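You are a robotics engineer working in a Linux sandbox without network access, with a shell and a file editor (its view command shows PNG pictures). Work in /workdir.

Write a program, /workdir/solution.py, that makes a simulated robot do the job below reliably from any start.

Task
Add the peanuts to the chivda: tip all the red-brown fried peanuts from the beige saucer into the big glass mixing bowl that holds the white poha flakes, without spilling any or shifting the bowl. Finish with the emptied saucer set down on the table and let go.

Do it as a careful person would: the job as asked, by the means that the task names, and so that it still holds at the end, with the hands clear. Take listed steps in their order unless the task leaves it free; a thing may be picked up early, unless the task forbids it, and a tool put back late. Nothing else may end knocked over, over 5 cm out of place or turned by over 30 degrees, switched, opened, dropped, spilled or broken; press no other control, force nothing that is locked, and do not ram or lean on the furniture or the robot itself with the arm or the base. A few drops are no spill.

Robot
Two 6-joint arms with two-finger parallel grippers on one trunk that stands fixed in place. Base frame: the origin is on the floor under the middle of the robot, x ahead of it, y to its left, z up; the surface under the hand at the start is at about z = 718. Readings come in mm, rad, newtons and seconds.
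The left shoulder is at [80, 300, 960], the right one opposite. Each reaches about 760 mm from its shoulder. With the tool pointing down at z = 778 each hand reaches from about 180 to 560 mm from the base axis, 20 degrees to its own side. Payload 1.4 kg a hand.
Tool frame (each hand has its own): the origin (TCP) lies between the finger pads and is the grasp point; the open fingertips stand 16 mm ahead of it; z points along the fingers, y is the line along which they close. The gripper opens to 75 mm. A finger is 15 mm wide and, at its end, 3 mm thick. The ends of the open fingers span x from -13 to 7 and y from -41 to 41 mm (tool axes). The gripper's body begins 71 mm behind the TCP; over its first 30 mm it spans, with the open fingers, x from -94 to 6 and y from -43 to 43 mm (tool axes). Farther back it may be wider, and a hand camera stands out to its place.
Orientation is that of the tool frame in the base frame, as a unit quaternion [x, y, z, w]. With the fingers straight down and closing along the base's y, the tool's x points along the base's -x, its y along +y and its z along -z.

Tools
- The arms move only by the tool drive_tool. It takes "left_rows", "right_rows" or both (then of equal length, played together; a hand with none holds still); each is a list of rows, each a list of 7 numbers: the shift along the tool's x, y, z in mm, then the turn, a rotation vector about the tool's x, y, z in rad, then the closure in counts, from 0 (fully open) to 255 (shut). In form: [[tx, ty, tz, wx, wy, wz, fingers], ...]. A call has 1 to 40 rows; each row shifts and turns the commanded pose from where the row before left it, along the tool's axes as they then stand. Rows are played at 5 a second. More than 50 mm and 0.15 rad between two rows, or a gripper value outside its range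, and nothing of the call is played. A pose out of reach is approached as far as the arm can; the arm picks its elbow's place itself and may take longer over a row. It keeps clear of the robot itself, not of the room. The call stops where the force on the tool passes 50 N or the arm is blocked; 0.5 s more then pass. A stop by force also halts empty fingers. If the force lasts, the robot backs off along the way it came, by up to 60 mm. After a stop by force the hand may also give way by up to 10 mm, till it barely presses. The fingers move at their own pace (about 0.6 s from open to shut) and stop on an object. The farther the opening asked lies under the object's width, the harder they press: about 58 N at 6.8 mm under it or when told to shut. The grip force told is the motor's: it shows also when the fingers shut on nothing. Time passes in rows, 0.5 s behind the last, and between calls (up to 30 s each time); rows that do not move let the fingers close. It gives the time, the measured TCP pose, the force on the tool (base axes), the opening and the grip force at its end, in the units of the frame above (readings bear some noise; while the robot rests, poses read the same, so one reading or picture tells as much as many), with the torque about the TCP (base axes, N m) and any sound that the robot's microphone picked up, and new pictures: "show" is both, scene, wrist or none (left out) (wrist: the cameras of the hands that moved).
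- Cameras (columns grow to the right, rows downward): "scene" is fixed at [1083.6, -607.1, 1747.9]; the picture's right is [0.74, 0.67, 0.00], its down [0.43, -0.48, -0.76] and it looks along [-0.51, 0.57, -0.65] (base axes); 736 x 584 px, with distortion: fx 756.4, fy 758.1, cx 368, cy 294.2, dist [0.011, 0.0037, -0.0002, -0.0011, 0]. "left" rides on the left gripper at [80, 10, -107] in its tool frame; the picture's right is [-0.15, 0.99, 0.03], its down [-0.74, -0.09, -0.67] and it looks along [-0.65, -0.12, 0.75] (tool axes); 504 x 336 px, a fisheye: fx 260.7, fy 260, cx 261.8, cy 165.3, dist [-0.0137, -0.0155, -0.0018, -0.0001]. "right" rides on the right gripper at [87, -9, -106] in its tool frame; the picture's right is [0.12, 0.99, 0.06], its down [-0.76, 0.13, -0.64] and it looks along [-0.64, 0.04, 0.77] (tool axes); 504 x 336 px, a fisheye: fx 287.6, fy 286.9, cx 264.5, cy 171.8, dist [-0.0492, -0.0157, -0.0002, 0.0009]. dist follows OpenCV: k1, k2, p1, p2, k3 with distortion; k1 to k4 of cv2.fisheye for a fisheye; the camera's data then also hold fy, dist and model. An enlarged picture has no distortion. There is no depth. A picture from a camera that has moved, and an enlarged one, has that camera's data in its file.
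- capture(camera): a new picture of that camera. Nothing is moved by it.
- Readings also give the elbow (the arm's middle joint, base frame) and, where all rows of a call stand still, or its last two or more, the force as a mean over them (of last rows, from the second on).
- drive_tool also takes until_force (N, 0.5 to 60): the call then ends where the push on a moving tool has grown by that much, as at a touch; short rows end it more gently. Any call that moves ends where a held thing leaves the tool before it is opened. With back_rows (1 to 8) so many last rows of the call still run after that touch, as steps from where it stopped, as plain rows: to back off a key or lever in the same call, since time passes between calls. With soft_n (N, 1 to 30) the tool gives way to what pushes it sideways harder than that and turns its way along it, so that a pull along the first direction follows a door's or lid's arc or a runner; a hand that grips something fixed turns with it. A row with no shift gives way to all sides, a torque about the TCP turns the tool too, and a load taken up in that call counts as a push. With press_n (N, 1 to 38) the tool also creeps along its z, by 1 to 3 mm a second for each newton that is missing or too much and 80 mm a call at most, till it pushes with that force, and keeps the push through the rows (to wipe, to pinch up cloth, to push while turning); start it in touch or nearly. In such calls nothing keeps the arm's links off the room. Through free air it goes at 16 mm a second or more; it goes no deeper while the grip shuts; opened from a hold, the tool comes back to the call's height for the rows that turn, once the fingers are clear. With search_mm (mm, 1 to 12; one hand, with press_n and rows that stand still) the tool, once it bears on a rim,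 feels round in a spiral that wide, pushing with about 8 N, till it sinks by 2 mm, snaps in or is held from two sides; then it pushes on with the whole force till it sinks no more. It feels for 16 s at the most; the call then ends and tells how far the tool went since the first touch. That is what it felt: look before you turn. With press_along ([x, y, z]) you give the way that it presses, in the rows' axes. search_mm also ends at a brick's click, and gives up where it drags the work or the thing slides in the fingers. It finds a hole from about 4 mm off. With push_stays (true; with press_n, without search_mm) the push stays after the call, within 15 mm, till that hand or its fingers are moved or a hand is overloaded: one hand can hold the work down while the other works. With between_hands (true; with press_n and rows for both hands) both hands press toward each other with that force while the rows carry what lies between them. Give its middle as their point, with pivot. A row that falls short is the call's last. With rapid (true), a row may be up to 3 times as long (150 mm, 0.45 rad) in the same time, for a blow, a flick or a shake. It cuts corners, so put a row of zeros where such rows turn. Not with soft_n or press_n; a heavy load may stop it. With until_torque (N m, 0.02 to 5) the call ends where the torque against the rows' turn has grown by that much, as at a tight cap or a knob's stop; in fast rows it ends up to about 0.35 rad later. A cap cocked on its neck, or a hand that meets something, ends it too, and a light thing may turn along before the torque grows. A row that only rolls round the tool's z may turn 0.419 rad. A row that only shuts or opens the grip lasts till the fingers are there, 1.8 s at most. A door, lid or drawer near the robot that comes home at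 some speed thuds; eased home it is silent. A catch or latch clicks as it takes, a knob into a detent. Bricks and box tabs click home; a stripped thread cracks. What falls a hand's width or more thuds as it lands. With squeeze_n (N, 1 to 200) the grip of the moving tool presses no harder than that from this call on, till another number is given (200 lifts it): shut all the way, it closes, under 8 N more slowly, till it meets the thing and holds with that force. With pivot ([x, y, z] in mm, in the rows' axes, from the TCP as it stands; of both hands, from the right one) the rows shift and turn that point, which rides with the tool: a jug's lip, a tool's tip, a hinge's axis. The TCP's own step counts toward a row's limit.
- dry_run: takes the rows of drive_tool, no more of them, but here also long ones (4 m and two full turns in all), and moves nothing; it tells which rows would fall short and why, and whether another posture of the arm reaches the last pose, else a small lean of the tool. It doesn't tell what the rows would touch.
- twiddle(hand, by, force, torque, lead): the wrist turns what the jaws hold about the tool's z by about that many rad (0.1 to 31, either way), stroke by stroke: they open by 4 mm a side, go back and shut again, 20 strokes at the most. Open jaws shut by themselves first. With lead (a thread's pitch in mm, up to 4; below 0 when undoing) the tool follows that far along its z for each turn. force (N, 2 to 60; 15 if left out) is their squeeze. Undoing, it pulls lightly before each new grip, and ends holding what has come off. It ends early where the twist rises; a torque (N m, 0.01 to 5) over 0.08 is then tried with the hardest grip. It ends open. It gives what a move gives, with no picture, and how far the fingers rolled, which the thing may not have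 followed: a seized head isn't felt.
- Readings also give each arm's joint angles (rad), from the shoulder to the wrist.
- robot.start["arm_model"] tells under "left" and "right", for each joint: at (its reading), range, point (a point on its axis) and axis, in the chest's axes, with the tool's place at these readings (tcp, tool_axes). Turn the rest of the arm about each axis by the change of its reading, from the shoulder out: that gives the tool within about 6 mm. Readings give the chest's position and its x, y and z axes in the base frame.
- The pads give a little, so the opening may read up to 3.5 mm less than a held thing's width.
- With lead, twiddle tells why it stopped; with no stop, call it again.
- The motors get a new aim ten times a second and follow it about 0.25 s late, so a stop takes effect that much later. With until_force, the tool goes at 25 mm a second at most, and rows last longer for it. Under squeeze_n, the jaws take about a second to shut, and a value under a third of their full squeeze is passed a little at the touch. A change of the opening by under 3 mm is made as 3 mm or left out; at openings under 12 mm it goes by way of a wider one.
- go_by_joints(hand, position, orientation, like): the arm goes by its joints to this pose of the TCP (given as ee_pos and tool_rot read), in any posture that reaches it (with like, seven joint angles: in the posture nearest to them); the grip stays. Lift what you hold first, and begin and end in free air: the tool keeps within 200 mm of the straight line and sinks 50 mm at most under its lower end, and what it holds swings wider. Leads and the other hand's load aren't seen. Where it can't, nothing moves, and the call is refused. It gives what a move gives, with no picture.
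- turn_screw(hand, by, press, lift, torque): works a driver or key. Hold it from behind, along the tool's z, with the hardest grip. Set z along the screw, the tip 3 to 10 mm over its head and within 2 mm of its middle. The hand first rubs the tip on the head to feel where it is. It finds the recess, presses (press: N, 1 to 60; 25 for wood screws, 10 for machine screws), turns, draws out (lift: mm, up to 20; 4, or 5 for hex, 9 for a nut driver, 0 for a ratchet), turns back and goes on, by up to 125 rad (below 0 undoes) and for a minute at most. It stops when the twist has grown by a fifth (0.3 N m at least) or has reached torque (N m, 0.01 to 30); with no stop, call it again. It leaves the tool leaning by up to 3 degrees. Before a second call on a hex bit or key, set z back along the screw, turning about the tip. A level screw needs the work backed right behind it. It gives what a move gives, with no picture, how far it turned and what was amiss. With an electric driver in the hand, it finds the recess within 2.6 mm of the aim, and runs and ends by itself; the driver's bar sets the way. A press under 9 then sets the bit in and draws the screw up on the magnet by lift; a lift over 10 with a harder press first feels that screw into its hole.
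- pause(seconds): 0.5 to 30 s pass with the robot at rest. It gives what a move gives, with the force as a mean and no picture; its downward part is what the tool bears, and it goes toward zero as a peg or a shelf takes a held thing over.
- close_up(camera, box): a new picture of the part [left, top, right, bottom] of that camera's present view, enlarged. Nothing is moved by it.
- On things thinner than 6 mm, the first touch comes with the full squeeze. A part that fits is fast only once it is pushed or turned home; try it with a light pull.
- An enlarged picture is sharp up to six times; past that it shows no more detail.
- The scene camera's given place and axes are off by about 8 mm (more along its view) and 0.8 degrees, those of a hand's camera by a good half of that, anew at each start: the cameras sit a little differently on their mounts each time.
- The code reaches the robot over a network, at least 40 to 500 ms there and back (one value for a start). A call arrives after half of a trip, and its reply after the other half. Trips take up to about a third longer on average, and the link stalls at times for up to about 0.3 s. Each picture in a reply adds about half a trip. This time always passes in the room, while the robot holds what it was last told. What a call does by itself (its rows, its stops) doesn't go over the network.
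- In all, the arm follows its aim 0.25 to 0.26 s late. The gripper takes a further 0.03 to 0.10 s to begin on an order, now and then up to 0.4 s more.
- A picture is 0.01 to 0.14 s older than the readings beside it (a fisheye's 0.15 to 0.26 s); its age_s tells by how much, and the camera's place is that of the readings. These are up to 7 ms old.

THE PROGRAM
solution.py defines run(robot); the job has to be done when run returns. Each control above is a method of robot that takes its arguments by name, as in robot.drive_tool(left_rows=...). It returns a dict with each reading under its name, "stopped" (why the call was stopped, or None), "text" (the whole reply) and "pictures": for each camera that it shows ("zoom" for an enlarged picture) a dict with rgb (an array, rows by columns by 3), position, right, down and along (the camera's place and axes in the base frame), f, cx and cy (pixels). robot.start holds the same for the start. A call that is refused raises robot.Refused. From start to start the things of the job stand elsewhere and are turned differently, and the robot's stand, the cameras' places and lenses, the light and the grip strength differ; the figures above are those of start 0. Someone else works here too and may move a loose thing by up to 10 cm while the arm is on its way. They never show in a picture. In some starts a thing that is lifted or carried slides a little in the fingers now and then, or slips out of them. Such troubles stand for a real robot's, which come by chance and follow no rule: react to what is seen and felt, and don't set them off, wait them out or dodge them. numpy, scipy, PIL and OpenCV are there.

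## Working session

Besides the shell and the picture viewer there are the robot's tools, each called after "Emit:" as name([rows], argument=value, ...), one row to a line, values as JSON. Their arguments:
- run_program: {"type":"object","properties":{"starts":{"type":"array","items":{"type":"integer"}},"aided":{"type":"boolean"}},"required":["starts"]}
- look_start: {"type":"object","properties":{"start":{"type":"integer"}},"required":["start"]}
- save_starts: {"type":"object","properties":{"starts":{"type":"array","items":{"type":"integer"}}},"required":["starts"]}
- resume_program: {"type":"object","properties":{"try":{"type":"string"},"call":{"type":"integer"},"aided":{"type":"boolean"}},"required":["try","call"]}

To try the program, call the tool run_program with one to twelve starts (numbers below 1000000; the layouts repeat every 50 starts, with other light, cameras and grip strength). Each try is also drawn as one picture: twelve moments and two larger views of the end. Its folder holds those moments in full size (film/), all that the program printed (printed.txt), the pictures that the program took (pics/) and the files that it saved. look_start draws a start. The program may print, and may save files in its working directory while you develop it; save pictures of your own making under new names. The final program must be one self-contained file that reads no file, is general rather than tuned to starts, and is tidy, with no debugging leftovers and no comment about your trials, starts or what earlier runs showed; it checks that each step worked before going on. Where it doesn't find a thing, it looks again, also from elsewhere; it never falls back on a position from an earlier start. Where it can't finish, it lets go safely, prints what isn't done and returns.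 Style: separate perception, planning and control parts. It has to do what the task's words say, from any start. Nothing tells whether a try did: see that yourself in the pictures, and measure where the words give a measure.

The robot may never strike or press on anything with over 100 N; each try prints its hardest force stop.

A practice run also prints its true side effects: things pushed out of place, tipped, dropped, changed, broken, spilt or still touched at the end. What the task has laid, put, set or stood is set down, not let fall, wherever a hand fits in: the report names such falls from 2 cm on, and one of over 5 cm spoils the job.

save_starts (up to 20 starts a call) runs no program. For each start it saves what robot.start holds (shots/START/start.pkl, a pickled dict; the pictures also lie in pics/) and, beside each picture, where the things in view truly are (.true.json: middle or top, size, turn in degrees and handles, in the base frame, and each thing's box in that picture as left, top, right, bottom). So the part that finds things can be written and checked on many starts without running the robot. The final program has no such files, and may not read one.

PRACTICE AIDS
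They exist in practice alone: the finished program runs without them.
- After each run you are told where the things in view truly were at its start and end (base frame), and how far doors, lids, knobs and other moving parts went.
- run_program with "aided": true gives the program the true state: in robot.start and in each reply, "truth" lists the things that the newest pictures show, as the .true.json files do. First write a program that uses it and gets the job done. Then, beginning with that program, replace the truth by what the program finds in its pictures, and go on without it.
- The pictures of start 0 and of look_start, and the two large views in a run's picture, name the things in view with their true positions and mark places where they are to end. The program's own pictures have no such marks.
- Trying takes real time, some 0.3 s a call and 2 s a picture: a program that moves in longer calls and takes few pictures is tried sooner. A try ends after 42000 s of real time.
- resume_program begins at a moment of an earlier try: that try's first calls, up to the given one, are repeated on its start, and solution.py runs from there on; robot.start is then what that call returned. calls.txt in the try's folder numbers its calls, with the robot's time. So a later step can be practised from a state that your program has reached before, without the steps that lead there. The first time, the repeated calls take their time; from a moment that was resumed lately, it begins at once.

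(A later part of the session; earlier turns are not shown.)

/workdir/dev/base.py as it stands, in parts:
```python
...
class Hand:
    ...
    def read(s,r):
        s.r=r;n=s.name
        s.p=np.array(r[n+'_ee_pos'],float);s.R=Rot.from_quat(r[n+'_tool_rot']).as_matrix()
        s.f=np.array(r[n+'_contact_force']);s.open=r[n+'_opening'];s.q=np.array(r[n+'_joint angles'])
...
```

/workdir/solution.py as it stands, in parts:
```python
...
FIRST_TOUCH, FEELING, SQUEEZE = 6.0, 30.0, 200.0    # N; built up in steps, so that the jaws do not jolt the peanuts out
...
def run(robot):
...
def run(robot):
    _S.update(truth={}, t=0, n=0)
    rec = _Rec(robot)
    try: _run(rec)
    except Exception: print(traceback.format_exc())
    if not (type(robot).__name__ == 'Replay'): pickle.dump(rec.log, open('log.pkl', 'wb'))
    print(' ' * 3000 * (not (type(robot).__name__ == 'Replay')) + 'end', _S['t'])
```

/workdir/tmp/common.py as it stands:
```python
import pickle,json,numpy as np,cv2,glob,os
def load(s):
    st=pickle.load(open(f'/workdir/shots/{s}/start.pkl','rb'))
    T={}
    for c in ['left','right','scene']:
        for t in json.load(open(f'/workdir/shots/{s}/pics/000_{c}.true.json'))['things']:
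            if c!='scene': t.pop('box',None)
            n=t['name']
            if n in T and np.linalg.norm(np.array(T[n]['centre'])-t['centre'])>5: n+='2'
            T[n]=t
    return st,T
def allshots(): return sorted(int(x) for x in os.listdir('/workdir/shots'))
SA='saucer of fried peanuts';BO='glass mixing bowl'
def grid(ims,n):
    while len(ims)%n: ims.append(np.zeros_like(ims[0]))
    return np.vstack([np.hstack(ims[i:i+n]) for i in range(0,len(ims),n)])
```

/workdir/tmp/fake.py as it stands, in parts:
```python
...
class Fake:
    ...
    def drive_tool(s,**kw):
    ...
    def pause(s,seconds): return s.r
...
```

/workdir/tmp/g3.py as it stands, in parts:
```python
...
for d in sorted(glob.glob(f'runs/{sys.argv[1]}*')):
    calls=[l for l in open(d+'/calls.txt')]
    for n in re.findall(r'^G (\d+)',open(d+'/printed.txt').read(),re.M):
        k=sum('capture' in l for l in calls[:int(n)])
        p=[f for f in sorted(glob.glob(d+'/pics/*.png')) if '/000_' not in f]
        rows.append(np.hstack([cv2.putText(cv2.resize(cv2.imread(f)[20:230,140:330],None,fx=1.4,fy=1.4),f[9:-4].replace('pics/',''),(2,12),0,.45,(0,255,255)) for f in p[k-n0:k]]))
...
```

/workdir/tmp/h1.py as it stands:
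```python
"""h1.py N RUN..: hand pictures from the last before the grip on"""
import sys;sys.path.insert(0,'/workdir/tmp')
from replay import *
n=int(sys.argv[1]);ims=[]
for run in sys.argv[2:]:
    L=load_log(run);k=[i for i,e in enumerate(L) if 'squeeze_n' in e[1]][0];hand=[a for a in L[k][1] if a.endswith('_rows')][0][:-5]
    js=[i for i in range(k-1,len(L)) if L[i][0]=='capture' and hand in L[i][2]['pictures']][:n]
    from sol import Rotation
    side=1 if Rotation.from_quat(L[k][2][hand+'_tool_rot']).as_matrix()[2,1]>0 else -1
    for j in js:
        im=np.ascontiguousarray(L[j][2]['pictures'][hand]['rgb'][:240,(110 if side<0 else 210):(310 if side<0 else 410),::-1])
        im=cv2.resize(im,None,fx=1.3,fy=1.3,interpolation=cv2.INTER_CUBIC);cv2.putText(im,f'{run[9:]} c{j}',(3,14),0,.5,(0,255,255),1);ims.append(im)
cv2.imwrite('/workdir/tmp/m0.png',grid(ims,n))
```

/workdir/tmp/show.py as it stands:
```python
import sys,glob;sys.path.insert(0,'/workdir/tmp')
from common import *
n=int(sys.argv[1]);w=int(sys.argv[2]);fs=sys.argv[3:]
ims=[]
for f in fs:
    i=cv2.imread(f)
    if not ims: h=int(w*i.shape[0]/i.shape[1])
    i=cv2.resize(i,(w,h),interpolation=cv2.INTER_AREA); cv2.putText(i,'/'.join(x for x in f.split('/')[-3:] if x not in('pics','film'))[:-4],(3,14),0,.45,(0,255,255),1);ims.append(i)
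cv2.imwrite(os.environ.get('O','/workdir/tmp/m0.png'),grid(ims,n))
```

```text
truly, at the start (base frame, mm): saucer of fried peanuts middle [408.0, -58.0, 709.0], turned -144.0 degrees; glass mixing bowl middle [728.0, 13.0, 757.0], turned -65.0 degrees; spoon middle [548.0, -374.0, 704.0], turned -1.0 degrees; steel snack bowl middle [561.0, 422.0, 715.0], turned -68.0 degrees; saucer of chana dal middle [613.0, 287.0, 706.0], turned -91.0 degrees; flowered plate middle [642.0, -227.0, 707.0], turned -66.0 degrees; teaspoon middle [596.0, -436.0, 703.0], turned -16.0 degrees; kitchen scale tare button middle [596.0, 546.0, 713.0], slid to -0.0 (shut 0.0, open 2.0); napkin middle [577.0, -571.0, 697.0], its own corners [[491.0, -471.0, 696.0], [490.0, -477.0, 697.0], [497.0, -475.0, 698.0], [500.0, -473.0, 700.0]], 26% lying open; steel snack bowl middle [752.0, 415.0, 715.0], turned -123.0 degrees; artificial spider plant middle [791.0, -180.0, 788.0], turned -94.0 degrees; salt cup middle [742.0, -469.0, 706.0], turned -74.0 degrees; sugar cup middle [781.0, -383.0, 708.0], turned -108.0 degrees; turmeric cup middle [710.0, -559.0, 706.0], turned -41.0 degrees; chilli cup middle [805.0, -304.0, 706.0], turned -83.0 degrees; kitchen scale middle [676.0, 595.0, 704.0], turned -91.0 degrees
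truly, at the end (base frame, mm): saucer of fried peanuts middle [404.0, -50.0, 709.0], turned -142.0 degrees; glass mixing bowl middle [728.0, 13.0, 758.0], turned -65.0 degrees
truly, parts that move: kitchen scale tare button slides from 0 (shut) to 2 (open) mm: -0 at the start, -0 to -0 on the way, -0 at the end
                                                                                                                                                                                                                                                                                                                                                                                                                                                                                                                                                                                                                                                                                                                                                                                                                                                                                                                                                                                                                                                                                                                                                                                                                                                                                                                                                                                                                                                                                                                                                                                                                                                                                                                                                                                                                                                                                                                                                                                                                                                                                                                                                                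                                                                                                                                                                                                                                                                                                                                                                                                                          end 141.6

start 237: the program ran to its end; ended at 130 s after 56 calls; force stops 0; side effects: none; picture: runs/066_start237/film.png
truly, at the start (base frame, mm): saucer of fried peanuts middle [405.0, -47.0, 736.0], turned 157.0 degrees; glass mixing bowl middle [715.0, 158.0, 786.0], turned -110.0 degrees; spoon middle [616.0, -249.0, 730.0], turned 15.0 degrees; teaspoon middle [637.0, -304.0, 729.0], turned -2.0 degrees; napkin middle [647.0, -442.0, 724.0], its own corners [[548.0, -349.0, 723.0], [548.0, -355.0, 724.0], [555.0, -353.0, 725.0], [558.0, -350.0, 726.0]], 26% lying open; saucer of chana dal middle [659.0, 473.0, 733.0], turned -70.0 degrees; steel snack bowl middle [540.0, 585.0, 742.0], turned -99.0 degrees; round wooden board middle [713.0, 177.0, 734.0], turned -88.0 degrees; flowered plate middle [677.0, -83.0, 734.0], turned -60.0 degrees; openwork place mat middle [733.0, 180.0, 723.0], turned -88.0 degrees; salt cup middle [803.0, -292.0, 733.0], turned -46.0 degrees; kitchen scale tare button middle [528.0, 695.0, 740.0], slid to -0.0 (shut 0.0, open 2.0); artificial fir tree middle [823.0, 331.0, 799.0], turned -88.0 degrees; steel snack bowl middle [685.0, 606.0, 742.0], turned -88.0 degrees; chilli cup middle [794.0, -167.0, 733.0], turned -96.0 degrees
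truly, at the end (base frame, mm): saucer of fried peanuts middle [470.0, -8.0, 736.0], turned 157.0 degrees; glass mixing bowl middle [715.0, 158.0, 786.0], turned -110.0 degrees
truly, parts that move: kitchen scale tare button slides from 0 (shut) to 2 (open) mm: -0 at the start, -0 to -0 on the way, -0 at the end
                                                                                                                                                                                                                                                                                                                                                                                                                                                                                                                                                                                                                                                                                                                                                                                                                                                                                                                                                                                                                                                                                                                                                                                                                                                                                                                                                                                                                                                                                                                                                                                                                                                                                                                                                                                                                                                                                                                                                                                                                                                                                                                                                                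                                                                                                                                                                                                                                                                                                                                                                                                                          end 129.5
```

```bash
cd /workdir && cat > tmp/s2.py <<'EOF'
import sys,re,glob
for d in sys.argv[1:]:
  for f in sorted(glob.glob(f'/workdir/runs/{d}*/printed.txt')):
    t=open(f).read();L=t.split('\n');num=lambda s:[float(x) for x in s.split()]
    H=[l for l in L if '] hold ' in l]
    P=[(num(m[1]),float(m[2]),float(m[3]),float(re.search(r'tilt (\S+)',l)[1])) for l in H for m in [re.search(r'lip \[(.*?)\] gap (\S+) hand (\S+)',l)] if m]
    Q=[p[0] for p in P if p[3]>50]
    print('*',f.split('/')[-2][9:],*[a[0]+b for a,b in re.findall(r'== approach (\w+) (-?1)',t)],t.split()[-1],[l[9:100] for l in L if re.search('Setback|Error|Not done|Stopp',l)] or '','' if 'Done' in t else 'NOT DONE','A',*[x[:3] for x in re.findall(r'peanut area (\S+)',t)],'seat',*re.findall(r'\] seat (\S+)',t),'| b',*['%.0f'%num(re.search(r'bite \[(.*?)\]',l)[1])[0] for l in H], '| gap %d %d lip %s'%(min(p[1] for p in P),min(p[2] for p in P),max(Q,key=lambda q:q[0]**2+q[1]**2)) if Q else '')
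EOF
python3 tmp/s2.py 066
```

```text
* 201 l-1 160.6   A 0.0 0.0 seat 5.7 4.6 4.2 | b -5 -5 -7 -7 -7 -7 -7 -8 -8 -6 -6 -6 -6 | gap 31 55 lip [-14.0, -9.0, 9.0]
* 203 r1 142.0   A 0.0 0.0 seat 5.0 4.8 3.9 | b -3 -3 -7 -7 -7 -7 -8 -10 -10 -10 -10 -10 -9 | gap 27 50 lip [-10.0, 7.0, 14.0]
* 205 l-1 158.8   A 0.0 0.0 seat 5.2 4.9 4.2 4.0 | b -2 -2 -2 -3 -6 -6 -4 -4 -4 -4 -4 -4 -7 | gap 28 44 lip [-14.0, -7.0, 18.0]
* 209 l-1 160.8   A 0.0 0.0 seat 4.9 4.2 4.2 | b 2 2 1 2 2 2 3 3 0 0 0 0 0 | gap 27 40 lip [-17.0, -4.0, 12.0]
* 212 l-1 169.8   A 0.0 0.0 seat 5.0 5.3 4.0 | b -3 -3 -3 -4 -4 -4 -3 -6 -6 -6 -6 -6 -11 | gap 27 46 lip [-15.0, -6.0, 15.0]
* 214 l-1 162.1   A 0.0 0.0 seat 5.2 5.2 4.0 | b -1 0 0 -1 -2 -2 -2 -2 -2 -2 -2 -9 -9 | gap 24 53 lip [-18.0, -6.0, 3.0]
* 221 r1 157.3   A 0.0 0.0 seat 4.3 | b -2 -2 -3 -4 -4 -4 2 2 -2 -2 -2 -2 -2 | gap 26 41 lip [-14.0, -2.0, 18.0]
* 224 l-1 146.3   A 0.0 0.0 seat 5.5 4.4 4.2 | b -3 -3 -4 -3 -3 -3 -3 -3 -3 -3 -3 -3 -3 | gap 28 53 lip [-11.0, -7.0, 2.0]
* 225 r1 153.1   A 0.0 0.0 seat 4.7 5.1 3.9 | b -4 -4 -4 -4 -4 -1 -1 -1 -1 1 1 1 1 | gap 20 42 lip [-14.0, 4.0, 5.0]
* 229 l-1 179.7   A 0.0 0.0 seat 4.8 5.0 4.1 4.3 4.8 3.6 | b 3 3 6 6 1 -1 -1 -2 -2 -3 -3 -3 -8 | gap 19 42 lip [-17.0, -8.0, 17.0]
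* 235 l-1 141.6   A 0.0 0.0 seat 4.0 | b -3 -3 -14 -18 -20 -22 -22 -22 -20 -20 -20 -20 -20 | gap 29 60 lip [-10.0, -11.0, 10.0]
* 237 l-1 129.5 ['the left arm was stopped: stopped in row 21 (left hand): the held thing left the tool; the ']  A 0.0 0.0 seat 4.1 | b -2 -2 -13 -13 -18 -17 -22 -19 -20 -19 -18 -24 | gap 24 49 lip [-8.0, -10.0, 18.0]
```

```bash
cd /workdir && grep -E 'hold|==' runs/066_start235/printed.txt | cut -c1-190; python3 tmp/h1.py 14 066_start235
```

```text
[  0   0.0] == prepare left 1 zero [0. 0. 0. 0. 0. 0.] cam [0. 0. 0.] F [0. 0. 0. 0. 0. 0.]
[  0   0.0] == survey left 1 zero [0. 0. 0. 0. 0. 0.] cam [0. 0. 0.] F [0. 0. 0. 0. 0. 0.]
[  7  14.0] == approach left -1 zero [-0.5  0.  -0.2  0.6 -2.4  2.1] cam [-6.4  3.   1. ] F [-0.8 -1.  -1.3  1.4 -1.2  1.2]
[ 21  39.4] hold bite [-3.   2.1] cx -5.1 rot [ 1.8  0.2 -0.2] op 3.8 tilt 1.7 true 1 err [-0.4 -0.5 -6.1] 
[ 24  45.4] hold bite [-3.   2.1] cx -5.1 rot [ 1.8  0.2 -0.2] op 3.6 tilt 0.4 true 0 err [ 0.5 -1.  -5.2] 
[ 24  45.4] == line_up left -1 zero [-0.5  0.4  0.2  0.1 -2.3  0.7] cam [-6.3  2.7  1.1] F [ 0.5  0.4 -1.3  2.6  0.3 -0.2]
[ 26  53.4] hold bite [-13.9   0.8] cx -3.0 rot [-2.1  1.6 -1.5] op 2.8 tilt 3.3 true 3 err [ 4.5  3.4 -3. ] lip [80. 25. 63.] gap 38 hand 61
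[ 28  57.1] hold bite [-18.1   1.4] cx -2.9 rot [-1.4  1.5 -1.5] op 2.8 tilt 19.7 true 19 err [ 5.9  0.2 -2.3] lip [ 9. -4. 39.] gap 32 hand 60
[ 30  60.9] hold bite [-19.8   0.6] cx -3.1 rot [-0.6  1.9 -1.9] op 2.8 tilt 39.1 true 39 err [ 7.5  1.7 -4.6] lip [-7. -6. 32.] gap 36 hand 75
[ 32  63.5] hold bite [-21.6   0.3] cx -3.7 rot [-0.8  1.1 -1.1] op 2.8 tilt 41.0 true 40 err [ 9.3  1.9 -5.8] lip [-8. -8. 29.] gap 34 hand 76
[ 34  69.3] hold bite [-21.6   0.3] cx -3.7 rot [-0.8  1.1 -1.1] op 2.8 tilt 60.1 true 59 err [ 9.   0.1 -3.2] lip [-10.  -9.  10.] gap 29 hand 71
[ 36  74.8] hold bite [-21.6   0.3] cx -3.7 rot [-0.8  1.1 -1.1] op 2.8 tilt 75.0 true 74 err [ 9.3 -3.  -3.4] lip [-10. -11.  10.] gap 31 hand 90
[ 38  80.3] hold bite [-19.9   0.3] cx -3.9 rot [ 0.6  1.  -1.1] op 2.8 tilt 89.4 true 88 err [ 7.  -3.8 -3.9] lip [-4. -8.  8.] gap 34 hand 101
[ 40  85.6] hold bite [-19.9   0.8] cx -3.5 rot [ 1.6  2.  -2. ] op 2.8 tilt 104.0 true 104 err [ 6.1 -4.9 -2.5] lip [-4. -8. 13.] gap 38 hand 112
[ 42  90.7] hold bite [-19.9   0.8] cx -3.5 rot [ 1.6  2.  -2. ] op 2.6 tilt 120.7 true 120 err [ 5.5 -5.5 -3.2] lip [-4. -6. 25.] gap 47 hand 116
[ 44  98.6] == level left -1 zero [-0.5  0.4  0.1  0.2 -2.2  1.2] cam [-6.4  2.7  1.1] F [-0.2  3.5  2.1  3.5  0.9  1.6]
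[ 46 107.5] hold bite [-19.9   0.8] cx -3.5 rot [ 1.6  2.  -2. ] op 2.6 tilt 0.2 true 0 err [ 7.5  1.6 -7.5] 
[ 46 107.5] == put_back left -1 zero [-0.5  0.4  0.1  0.2 -2.2  1.2] cam [-6.4  2.7  1.1] F [0.2 3.7 1.6 4.9 0.9 0.7]
[ 46 107.5] == level left -1 zero [-0.5  0.4  0.1  0.2 -2.2  1.2] cam [-6.4  2.7  1.1] F [0.2 3.7 1.6 4.9 0.9 0.7]
[ 48 115.1] hold bite [-19.8   1.4] cx -2.0 rot [ 2.6  1.8 -1.8] op 2.8 tilt 1.0 true 0 err [-0.5 -6.  -6.5] 
[ 50 121.3] == let_go left -1 zero [-0.5  0.4  0.1  0.2 -2.2  1.2] cam [-6.4  2.7  1.1] F [0.6 3.8 1.5 4.2 0.5 0.9]
[ 54 130.8] == check_result left -1 zero [-0.5  0.4  0.1  0.2 -2.2  1.2] cam [-6.4  2.7  1.1] F [ 0.1 -1.5 -0.4  0.4  0.9  0.9]
```

View /workdir/tmp/m0.png

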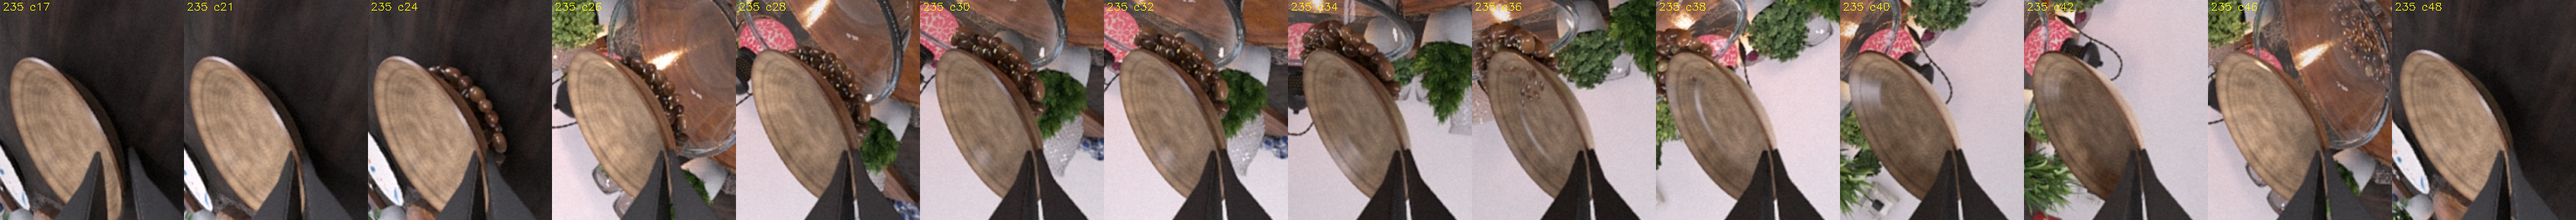

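```bash
cd /workdir && cat > tmp/pc.py <<'EOF'
# pictures of a run at given calls: pc.py RUN NCOL SCALE calls...
import glob,cv2,numpy as np,sys
d='/workdir/runs/'+sys.argv[1];calls=open(d+'/calls.txt').readlines();nc=int(sys.argv[2]);s=float(sys.argv[3])
p=[f for f in sorted(glob.glob(d+'/pics/*.png')) if '/000_' not in f];t=[]
for n in sys.argv[4:]:
    f=p[sum('capture' in l for l in calls[:int(n)])-1]
    t.append(cv2.putText(cv2.resize((255*(cv2.imread(f)/255)**.75).astype(np.uint8),(int(504*s),int(336*s)),interpolation=cv2.INTER_CUBIC),sys.argv[1][9:]+' c'+n,(2,14),0,.5,(0,255,255)))
t+=[t[0]*0]*(-len(t)%nc)
cv2.imwrite('/workdir/tmp/m0.png',np.vstack([np.hstack(t[i:i+nc]) for i in range(0,len(t),nc)]))
EOF
python3 tmp/pc.py 066_start235 2 1.4 24 26 32 48; printf 'def run(robot):\n    robot.pause(seconds=2)\n' > solution.py
```

```text
(no output)
```

View /workdir/tmp/m0.png

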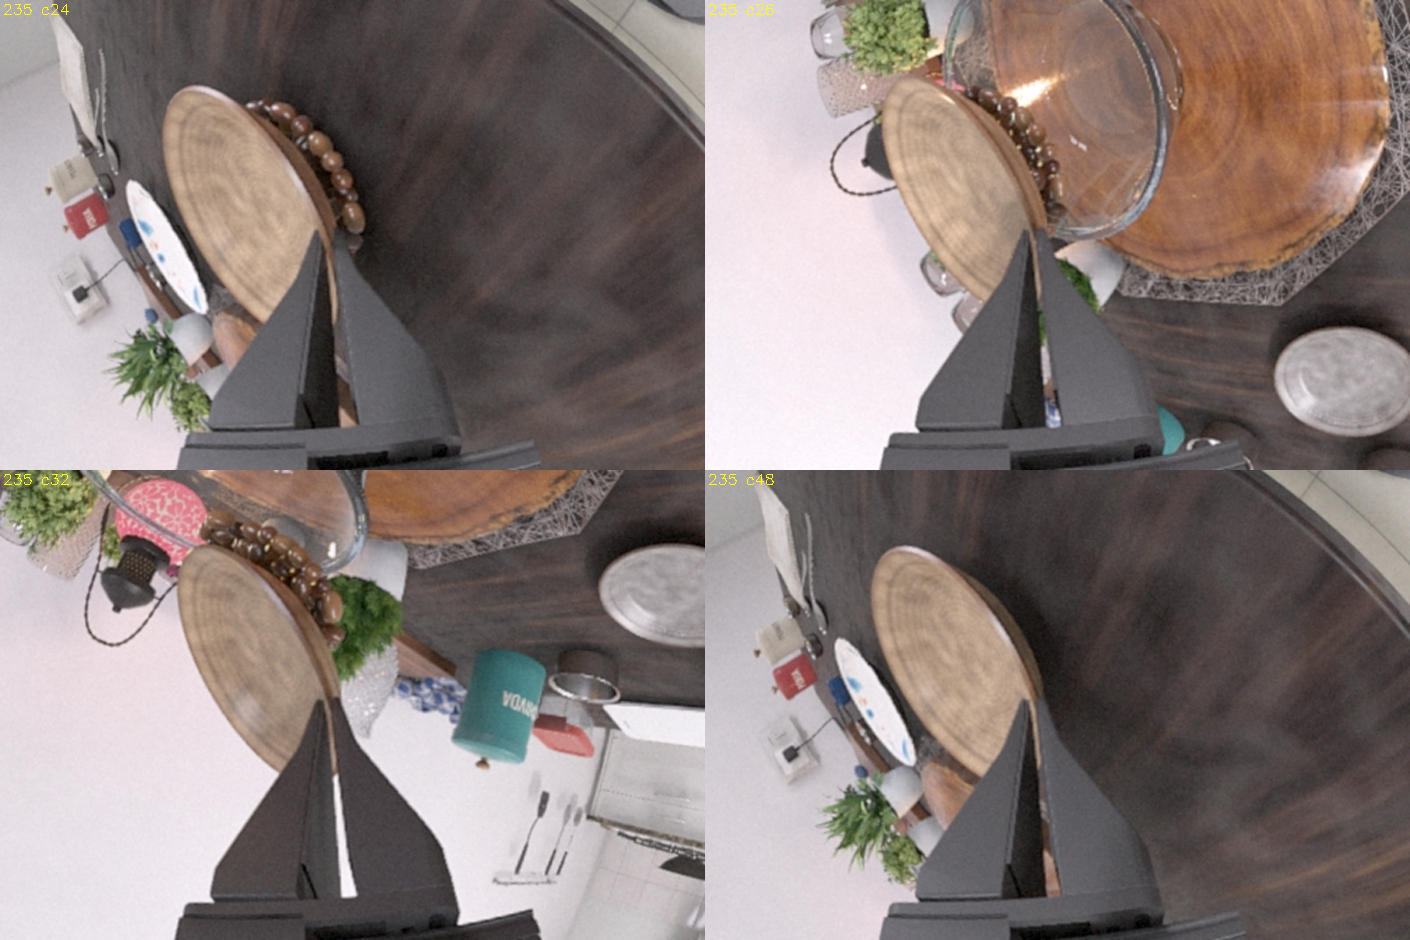

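Emit:
resume_program(try="066_start235", call=26)

```text
start 235: the program ran to its end; ended at 57 s after 1 calls; force stops 0; side effects: spilled 5 ml or g; spilled 5 ml, and the words allow no drop; peanut plate is still touched; something was spilt; picture: runs/067_start235/film.png
truly, at the start (base frame, mm): saucer of fried peanuts middle [408.0, -58.0, 709.0], turned -144.0 degrees; glass mixing bowl middle [728.0, 13.0, 757.0], turned -65.0 degrees; spoon middle [548.0, -374.0, 704.0], turned -1.0 degrees; steel snack bowl middle [561.0, 422.0, 715.0], turned -68.0 degrees; saucer of chana dal middle [613.0, 287.0, 706.0], turned -91.0 degrees; flowered plate middle [642.0, -227.0, 707.0], turned -66.0 degrees; teaspoon middle [596.0, -436.0, 703.0], turned -16.0 degrees; kitchen scale tare button middle [596.0, 546.0, 713.0], slid to -0.0 (shut 0.0, open 2.0); napkin middle [577.0, -571.0, 697.0], its own corners [[491.0, -471.0, 696.0], [490.0, -477.0, 697.0], [497.0, -475.0, 698.0], [500.0, -473.0, 700.0]], 26% lying open; steel snack bowl middle [752.0, 415.0, 715.0], turned -123.0 degrees; artificial spider plant middle [791.0, -180.0, 788.0], turned -94.0 degrees; salt cup middle [742.0, -469.0, 706.0], turned -74.0 degrees; sugar cup middle [781.0, -383.0, 708.0], turned -108.0 degrees; turmeric cup middle [710.0, -559.0, 706.0], turned -41.0 degrees; chilli cup middle [805.0, -304.0, 706.0], turned -83.0 degrees; kitchen scale middle [676.0, 595.0, 704.0], turned -91.0 degrees
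truly, at the end (base frame, mm): saucer of fried peanuts middle [737.0, 40.0, 849.0], turned -106.0 degrees; glass mixing bowl middle [728.0, 13.0, 757.0], turned -65.0 degrees; round wooden board middle [704.0, 21.0, 707.0], turned -94.0 degrees; openwork place mat middle [724.0, 22.0, 697.0], turned -94.0 degrees; artificial fir tree middle [826.0, 158.0, 772.0], turned -94.0 degrees; artificial boxwood plant middle [898.0, 95.0, 762.0], turned -94.0 degrees; mosaic lantern middle [897.0, -19.0, 784.0], turned -94.0 degrees; saucer of chana dal middle [613.0, 287.0, 706.0], turned -91.0 degrees; artificial spider plant middle [791.0, -180.0, 788.0], turned -94.0 degrees; artificial parsley plant middle [865.0, -120.0, 765.0], turned -94.0 degrees; flowered plate middle [642.0, -227.0, 707.0], turned -66.0 degrees; plastic rosebud middle [987.0, 34.0, 739.0], turned 156.0 degrees; tiny artificial herb plant middle [979.0, -61.0, 755.0], turned -94.0 degrees; white flower dish middle [1022.0, 34.0, 737.0], turned -94.0 degrees; round glass holder middle [1031.0, 128.0, 755.0], turned -94.0 degrees; steel snack bowl middle [752.0, 415.0, 715.0], turned -123.0 degrees
truly, parts that move: kitchen scale tare button slides from 0 (shut) to 2 (open) mm: -0 at the start, -0 to -0 on the way, -0 at the end
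```

```bash
cd /workdir && cat > tmp/rp.py <<'EOF'
# rp.py RUN CALL SQUEEZE: a program that sets the squeeze and repeats that call
import pickle,sys
log=pickle.load(open(f'/workdir/runs/{sys.argv[1]}/log.pkl','rb'));kw=log[int(sys.argv[2])][1];k=[k for k in kw if 'rows' in k][0];h=k[:-5]
open('/workdir/solution.py','w').write(f'''def run(robot):
    r=robot.drive_tool({k}=[[0]*6+[255]],squeeze_n={sys.argv[3]},show='wrist');print(r['{h}_opening'],r['{h}_gripper_force'])
    r=robot.drive_tool(show='wrist',**{kw!r});print(r['{h}_opening'],r['{h}_gripper_force'],r['stopped'],[l for l in r['text'].split('\\n') if 'sound' in l or 'heard' in l])
    robot.pause(seconds=1)
''')
print(len(kw[k]), log[int(sys.argv[2])][2]['text'][:900])
EOF
python3 tmp/rp.py 066_start235 25 20
```

```text
32 t: 53.4
left_ee_pos: [672.0, 71.5, 879.8]
left_tool_rot: [-0.511, 0.769, -0.332, 0.194]
left_contact_force: [-8.6, 1.7, -1.4]
left_ft_torque: [0.01, 0.0, -0.07]
left_opening: 2.8
left_gripper_force: 53.8
left_joint angles: [0.255, 1.004, 0.0, 1.023, 0.335, 1.428, 1.487]
left_elbow: [295.1, 239.1, 1102.2]
right_ee_pos: [349.7, -350.3, 1103.1]
right_tool_rot: [0.084, 0.967, -0.02, 0.241]
right_contact_force: [0.8, 0.7, 0.5]
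right_ft_torque: [0.01, -0.02, 0.03]
right_opening: 75.0
right_gripper_force: 0.1
right_joint angles: [-0.173, -0.098, 0.0, 1.443, 1.307, 1.567, 0.002]
right_elbow: [54.0, -299.0, 1222.9]
left joints allow a turn about the tool's z of: [3.665, -0.524]
chest position: [-0.0, -0.1, 960.0]
chest axes: [[1.0, 0.0, 0.0], [0.0, 1.0, 0.0], [0.0, 0.0, 1.0]]
```

Emit:
resume_program(try="066_start235", call=24)

```text
start 235: the program ran to its end; ended at 57 s after 3 calls; force stops 0; side effects: peanut plate is still touched; picture: runs/068_start235/film.png
truly, at the start (base frame, mm): saucer of fried peanuts middle [408.0, -58.0, 709.0], turned -144.0 degrees; glass mixing bowl middle [728.0, 13.0, 757.0], turned -65.0 degrees; spoon middle [548.0, -374.0, 704.0], turned -1.0 degrees; steel snack bowl middle [561.0, 422.0, 715.0], turned -68.0 degrees; saucer of chana dal middle [613.0, 287.0, 706.0], turned -91.0 degrees; flowered plate middle [642.0, -227.0, 707.0], turned -66.0 degrees; teaspoon middle [596.0, -436.0, 703.0], turned -16.0 degrees; kitchen scale tare button middle [596.0, 546.0, 713.0], slid to -0.0 (shut 0.0, open 2.0); napkin middle [577.0, -571.0, 697.0], its own corners [[491.0, -471.0, 696.0], [490.0, -477.0, 697.0], [497.0, -475.0, 698.0], [500.0, -473.0, 700.0]], 26% lying open; steel snack bowl middle [752.0, 415.0, 715.0], turned -123.0 degrees; artificial spider plant middle [791.0, -180.0, 788.0], turned -94.0 degrees; salt cup middle [742.0, -469.0, 706.0], turned -74.0 degrees; sugar cup middle [781.0, -383.0, 708.0], turned -108.0 degrees; turmeric cup middle [710.0, -559.0, 706.0], turned -41.0 degrees; chilli cup middle [805.0, -304.0, 706.0], turned -83.0 degrees; kitchen scale middle [676.0, 595.0, 704.0], turned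 -91.0 degrees
truly, at the end (base frame, mm): saucer of fried peanuts middle [736.0, 46.0, 843.0], turned -104.0 degrees; glass mixing bowl middle [728.0, 13.0, 757.0], turned -65.0 degrees; round wooden board middle [704.0, 21.0, 707.0], turned -94.0 degrees; openwork place mat middle [724.0, 22.0, 697.0], turned -94.0 degrees; artificial fir tree middle [826.0, 158.0, 772.0], turned -94.0 degrees; artificial boxwood plant middle [898.0, 95.0, 762.0], turned -94.0 degrees; mosaic lantern middle [897.0, -19.0, 784.0], turned -94.0 degrees; saucer of chana dal middle [613.0, 287.0, 706.0], turned -91.0 degrees; artificial parsley plant middle [865.0, -120.0, 765.0], turned -94.0 degrees; artificial spider plant middle [791.0, -180.0, 788.0], turned -94.0 degrees; flowered plate middle [642.0, -227.0, 707.0], turned -66.0 degrees; plastic rosebud middle [987.0, 34.0, 739.0], turned 156.0 degrees; tiny artificial herb plant middle [979.0, -61.0, 755.0], turned -94.0 degrees; plastic rosebud middle [1022.0, 34.0, 741.0], turned 96.0 degrees; white flower dish middle [1022.0, 34.0, 737.0], turned -94.0 degrees; round glass holder middle [1031.0, 128.0, 755.0], turned -94.0 degrees
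truly, parts that move: kitchen scale tare button slides from 0 (shut) to 2 (open) mm: -0 at the start, -0 to -0 on the way, -0 at the end
4.0 23.2
4.2 19.9 None []
```

```bash
cd /workdir && ls runs/068_start235/pics | grep png | tail -4; python3 tmp/show.py 2 700 $(ls runs/068_start235/pics/*left.png | tail -2)
```

```text
032_left.png
033_left.png
034_left.png
```

View /workdir/tmp/m0.png

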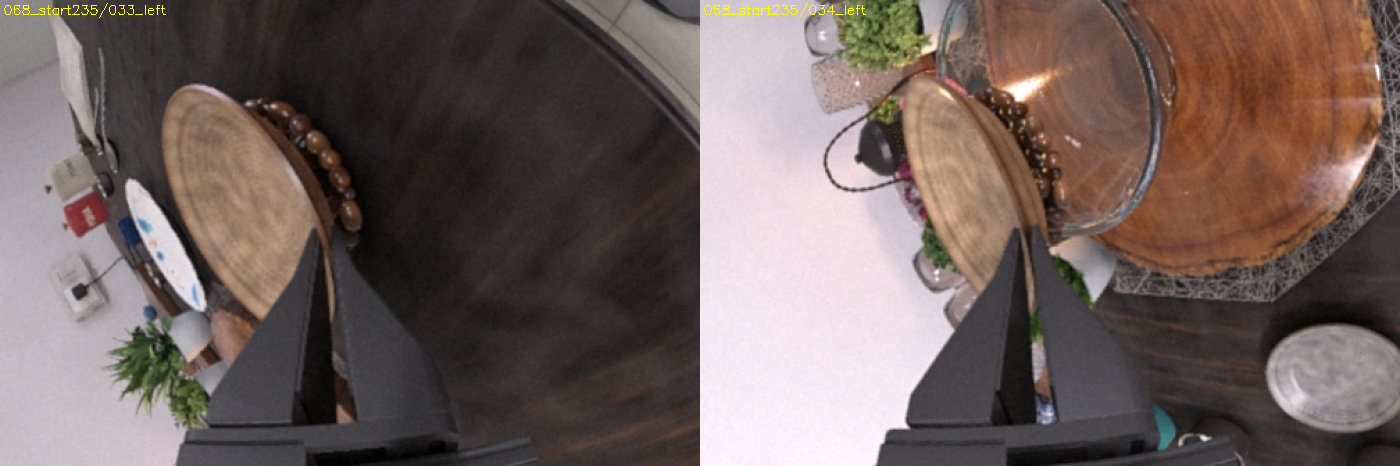

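```bash
cd /workdir && python3 tmp/rp.py 066_start235 25 32 >/dev/null
```

```text
(no output)
```

Emit:
resume_program(try="066_start235", call=24)

```text
start 235: the program ran to its end; ended at 57 s after 3 calls; force stops 0; side effects: peanut plate is still touched; picture: runs/069_start235/film.png
truly, at the start (base frame, mm): saucer of fried peanuts middle [408.0, -58.0, 709.0], turned -144.0 degrees; glass mixing bowl middle [728.0, 13.0, 757.0], turned -65.0 degrees; spoon middle [548.0, -374.0, 704.0], turned -1.0 degrees; steel snack bowl middle [561.0, 422.0, 715.0], turned -68.0 degrees; saucer of chana dal middle [613.0, 287.0, 706.0], turned -91.0 degrees; flowered plate middle [642.0, -227.0, 707.0], turned -66.0 degrees; teaspoon middle [596.0, -436.0, 703.0], turned -16.0 degrees; kitchen scale tare button middle [596.0, 546.0, 713.0], slid to -0.0 (shut 0.0, open 2.0); napkin middle [577.0, -571.0, 697.0], its own corners [[491.0, -471.0, 696.0], [490.0, -477.0, 697.0], [497.0, -475.0, 698.0], [500.0, -473.0, 700.0]], 26% lying open; steel snack bowl middle [752.0, 415.0, 715.0], turned -123.0 degrees; artificial spider plant middle [791.0, -180.0, 788.0], turned -94.0 degrees; salt cup middle [742.0, -469.0, 706.0], turned -74.0 degrees; sugar cup middle [781.0, -383.0, 708.0], turned -108.0 degrees; turmeric cup middle [710.0, -559.0, 706.0], turned -41.0 degrees; chilli cup middle [805.0, -304.0, 706.0], turned -83.0 degrees; kitchen scale middle [676.0, 595.0, 704.0], turned -91.0 degrees
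truly, at the end (base frame, mm): saucer of fried peanuts middle [737.0, 38.0, 847.0], turned -107.0 degrees; glass mixing bowl middle [728.0, 13.0, 757.0], turned -65.0 degrees; round wooden board middle [704.0, 21.0, 707.0], turned -94.0 degrees; openwork place mat middle [724.0, 22.0, 697.0], turned -94.0 degrees; artificial fir tree middle [826.0, 158.0, 772.0], turned -94.0 degrees; artificial boxwood plant middle [898.0, 95.0, 762.0], turned -94.0 degrees; mosaic lantern middle [897.0, -19.0, 784.0], turned -94.0 degrees; saucer of chana dal middle [613.0, 287.0, 706.0], turned -91.0 degrees; artificial spider plant middle [791.0, -180.0, 788.0], turned -94.0 degrees; artificial parsley plant middle [865.0, -120.0, 765.0], turned -94.0 degrees; flowered plate middle [642.0, -227.0, 707.0], turned -66.0 degrees; plastic rosebud middle [987.0, 34.0, 739.0], turned 156.0 degrees; tiny artificial herb plant middle [979.0, -61.0, 755.0], turned -94.0 degrees; white flower dish middle [1022.0, 34.0, 737.0], turned -94.0 degrees; round glass holder middle [1031.0, 128.0, 755.0], turned -94.0 degrees; round glass holder middle [1019.0, 201.0, 755.0], turned -94.0 degrees
truly, parts that move: kitchen scale tare button slides from 0 (shut) to 2 (open) mm: -0 at the start, -0 to -0 on the way, -0 at the end
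4.0 33.1
2.8 29.9 None []
```

```bash
cd /workdir && python3 tmp/show.py 2 700 $(ls runs/069_start235/pics/*left.png | tail -2); grep -E 'hold|Setb' runs/066_start237/printed.txt | cut -c1-150
```

```text
[ 21  37.4] hold bite [-1.8  0.7] cx -4.5 rot [ 2.1 -0.5  0.5] op 3.9 tilt 2.0 true 2 err [ 3.6  0.1 -4.4] 
[ 24  43.1] hold bite [-1.8  0.7] cx -4.5 rot [ 2.1 -0.5  0.5] op 3.9 tilt 2.2 true 2 err [ 6.4  0.3 -3.5] 
[ 26  51.4] hold bite [-13.3   0.2] cx -4.8 rot [-3.1 -1.   0.9] op 3.2 tilt 5.1 true 5 err [8.  3.6 0.1] lip [58. 33. 47.] gap 24 hand 49
[ 28  54.7] hold bite [-13.4   0.1] cx -4.8 rot [-3.1 -1.   0.9] op 3.2 tilt 20.1 true 20 err [ 8.6 -3.7  1.6] lip [ 7. -3. 38.] gap 32 hand 57
[ 31  58.5] hold bite [-18.1   0. ] cx -4.9 rot [-2.8 -1.9  1.9] op 3.0 tilt 41.4 true 40 err [12.9 -2.8  0.3] lip [-11.  -6.  29.] gap 34 hand 74
[ 33  60.6] hold bite [-17.4   0.1] cx -4.3 rot [-2.2 -1.5  1.5] op 3.2 tilt 39.5 true 38 err [12.6 -0.1  0.9] lip [ -5. -10.  23.] gap 28 hand 68
[ 35  66.7] hold bite [-21.6  -0.3] cx 0.4 rot [-1.8 -0.3  0.2] op 3.2 tilt 58.4 true 56 err [15.1 -4.5 -1.8] lip [-8. -8. 19.] gap 38 hand 90
[ 37  72.2] hold bite [-18.7  -0.3] cx -1.5 rot [-1.7  0.3 -0.4] op 3.2 tilt 74.2 true 73 err [13.4 -4.8 -0.2] lip [ -8. -10.  18.] gap 39 hand 108
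[ 39  77.5] hold bite [-19.6  -0.9] cx -6.4 rot [-1.9 -0.9  0.9] op 3.2 tilt 91.6 true 87 err [18.2 -6.3  4.1] lip [-8. -7.  5.] gap 33 hand 108
[ 41  82.2] hold bite [-19.3   0.1] cx -1.1 rot [ 2.2  1.3 -1.3] op 3.0 tilt 100.1 true 100 err [12.4 -5.2 -1.7] lip [ 5. -9.  9.] gap 35 hand 122
[ 43  87.4] hold bite [-18.4   0.6] cx -1.2 rot [ 3.5  1.3 -1.4] op 3.0 tilt 119.3 true 119 err [11.6 -4.8 -1.3] lip [ 2. -3. 24.] gap 49 hand 125
[ 48 104.9] hold bite [-23.7   0.8] cx 3.2 rot [-3.7  6.  -5.6] op 3.0 tilt 9.0 true 11 err [14.2  0.6 -3.9] 
Setback: the left arm was stopped: stopped in row 21 (left hand): the held thing left the tool; the commanded pose is now the measured one
```

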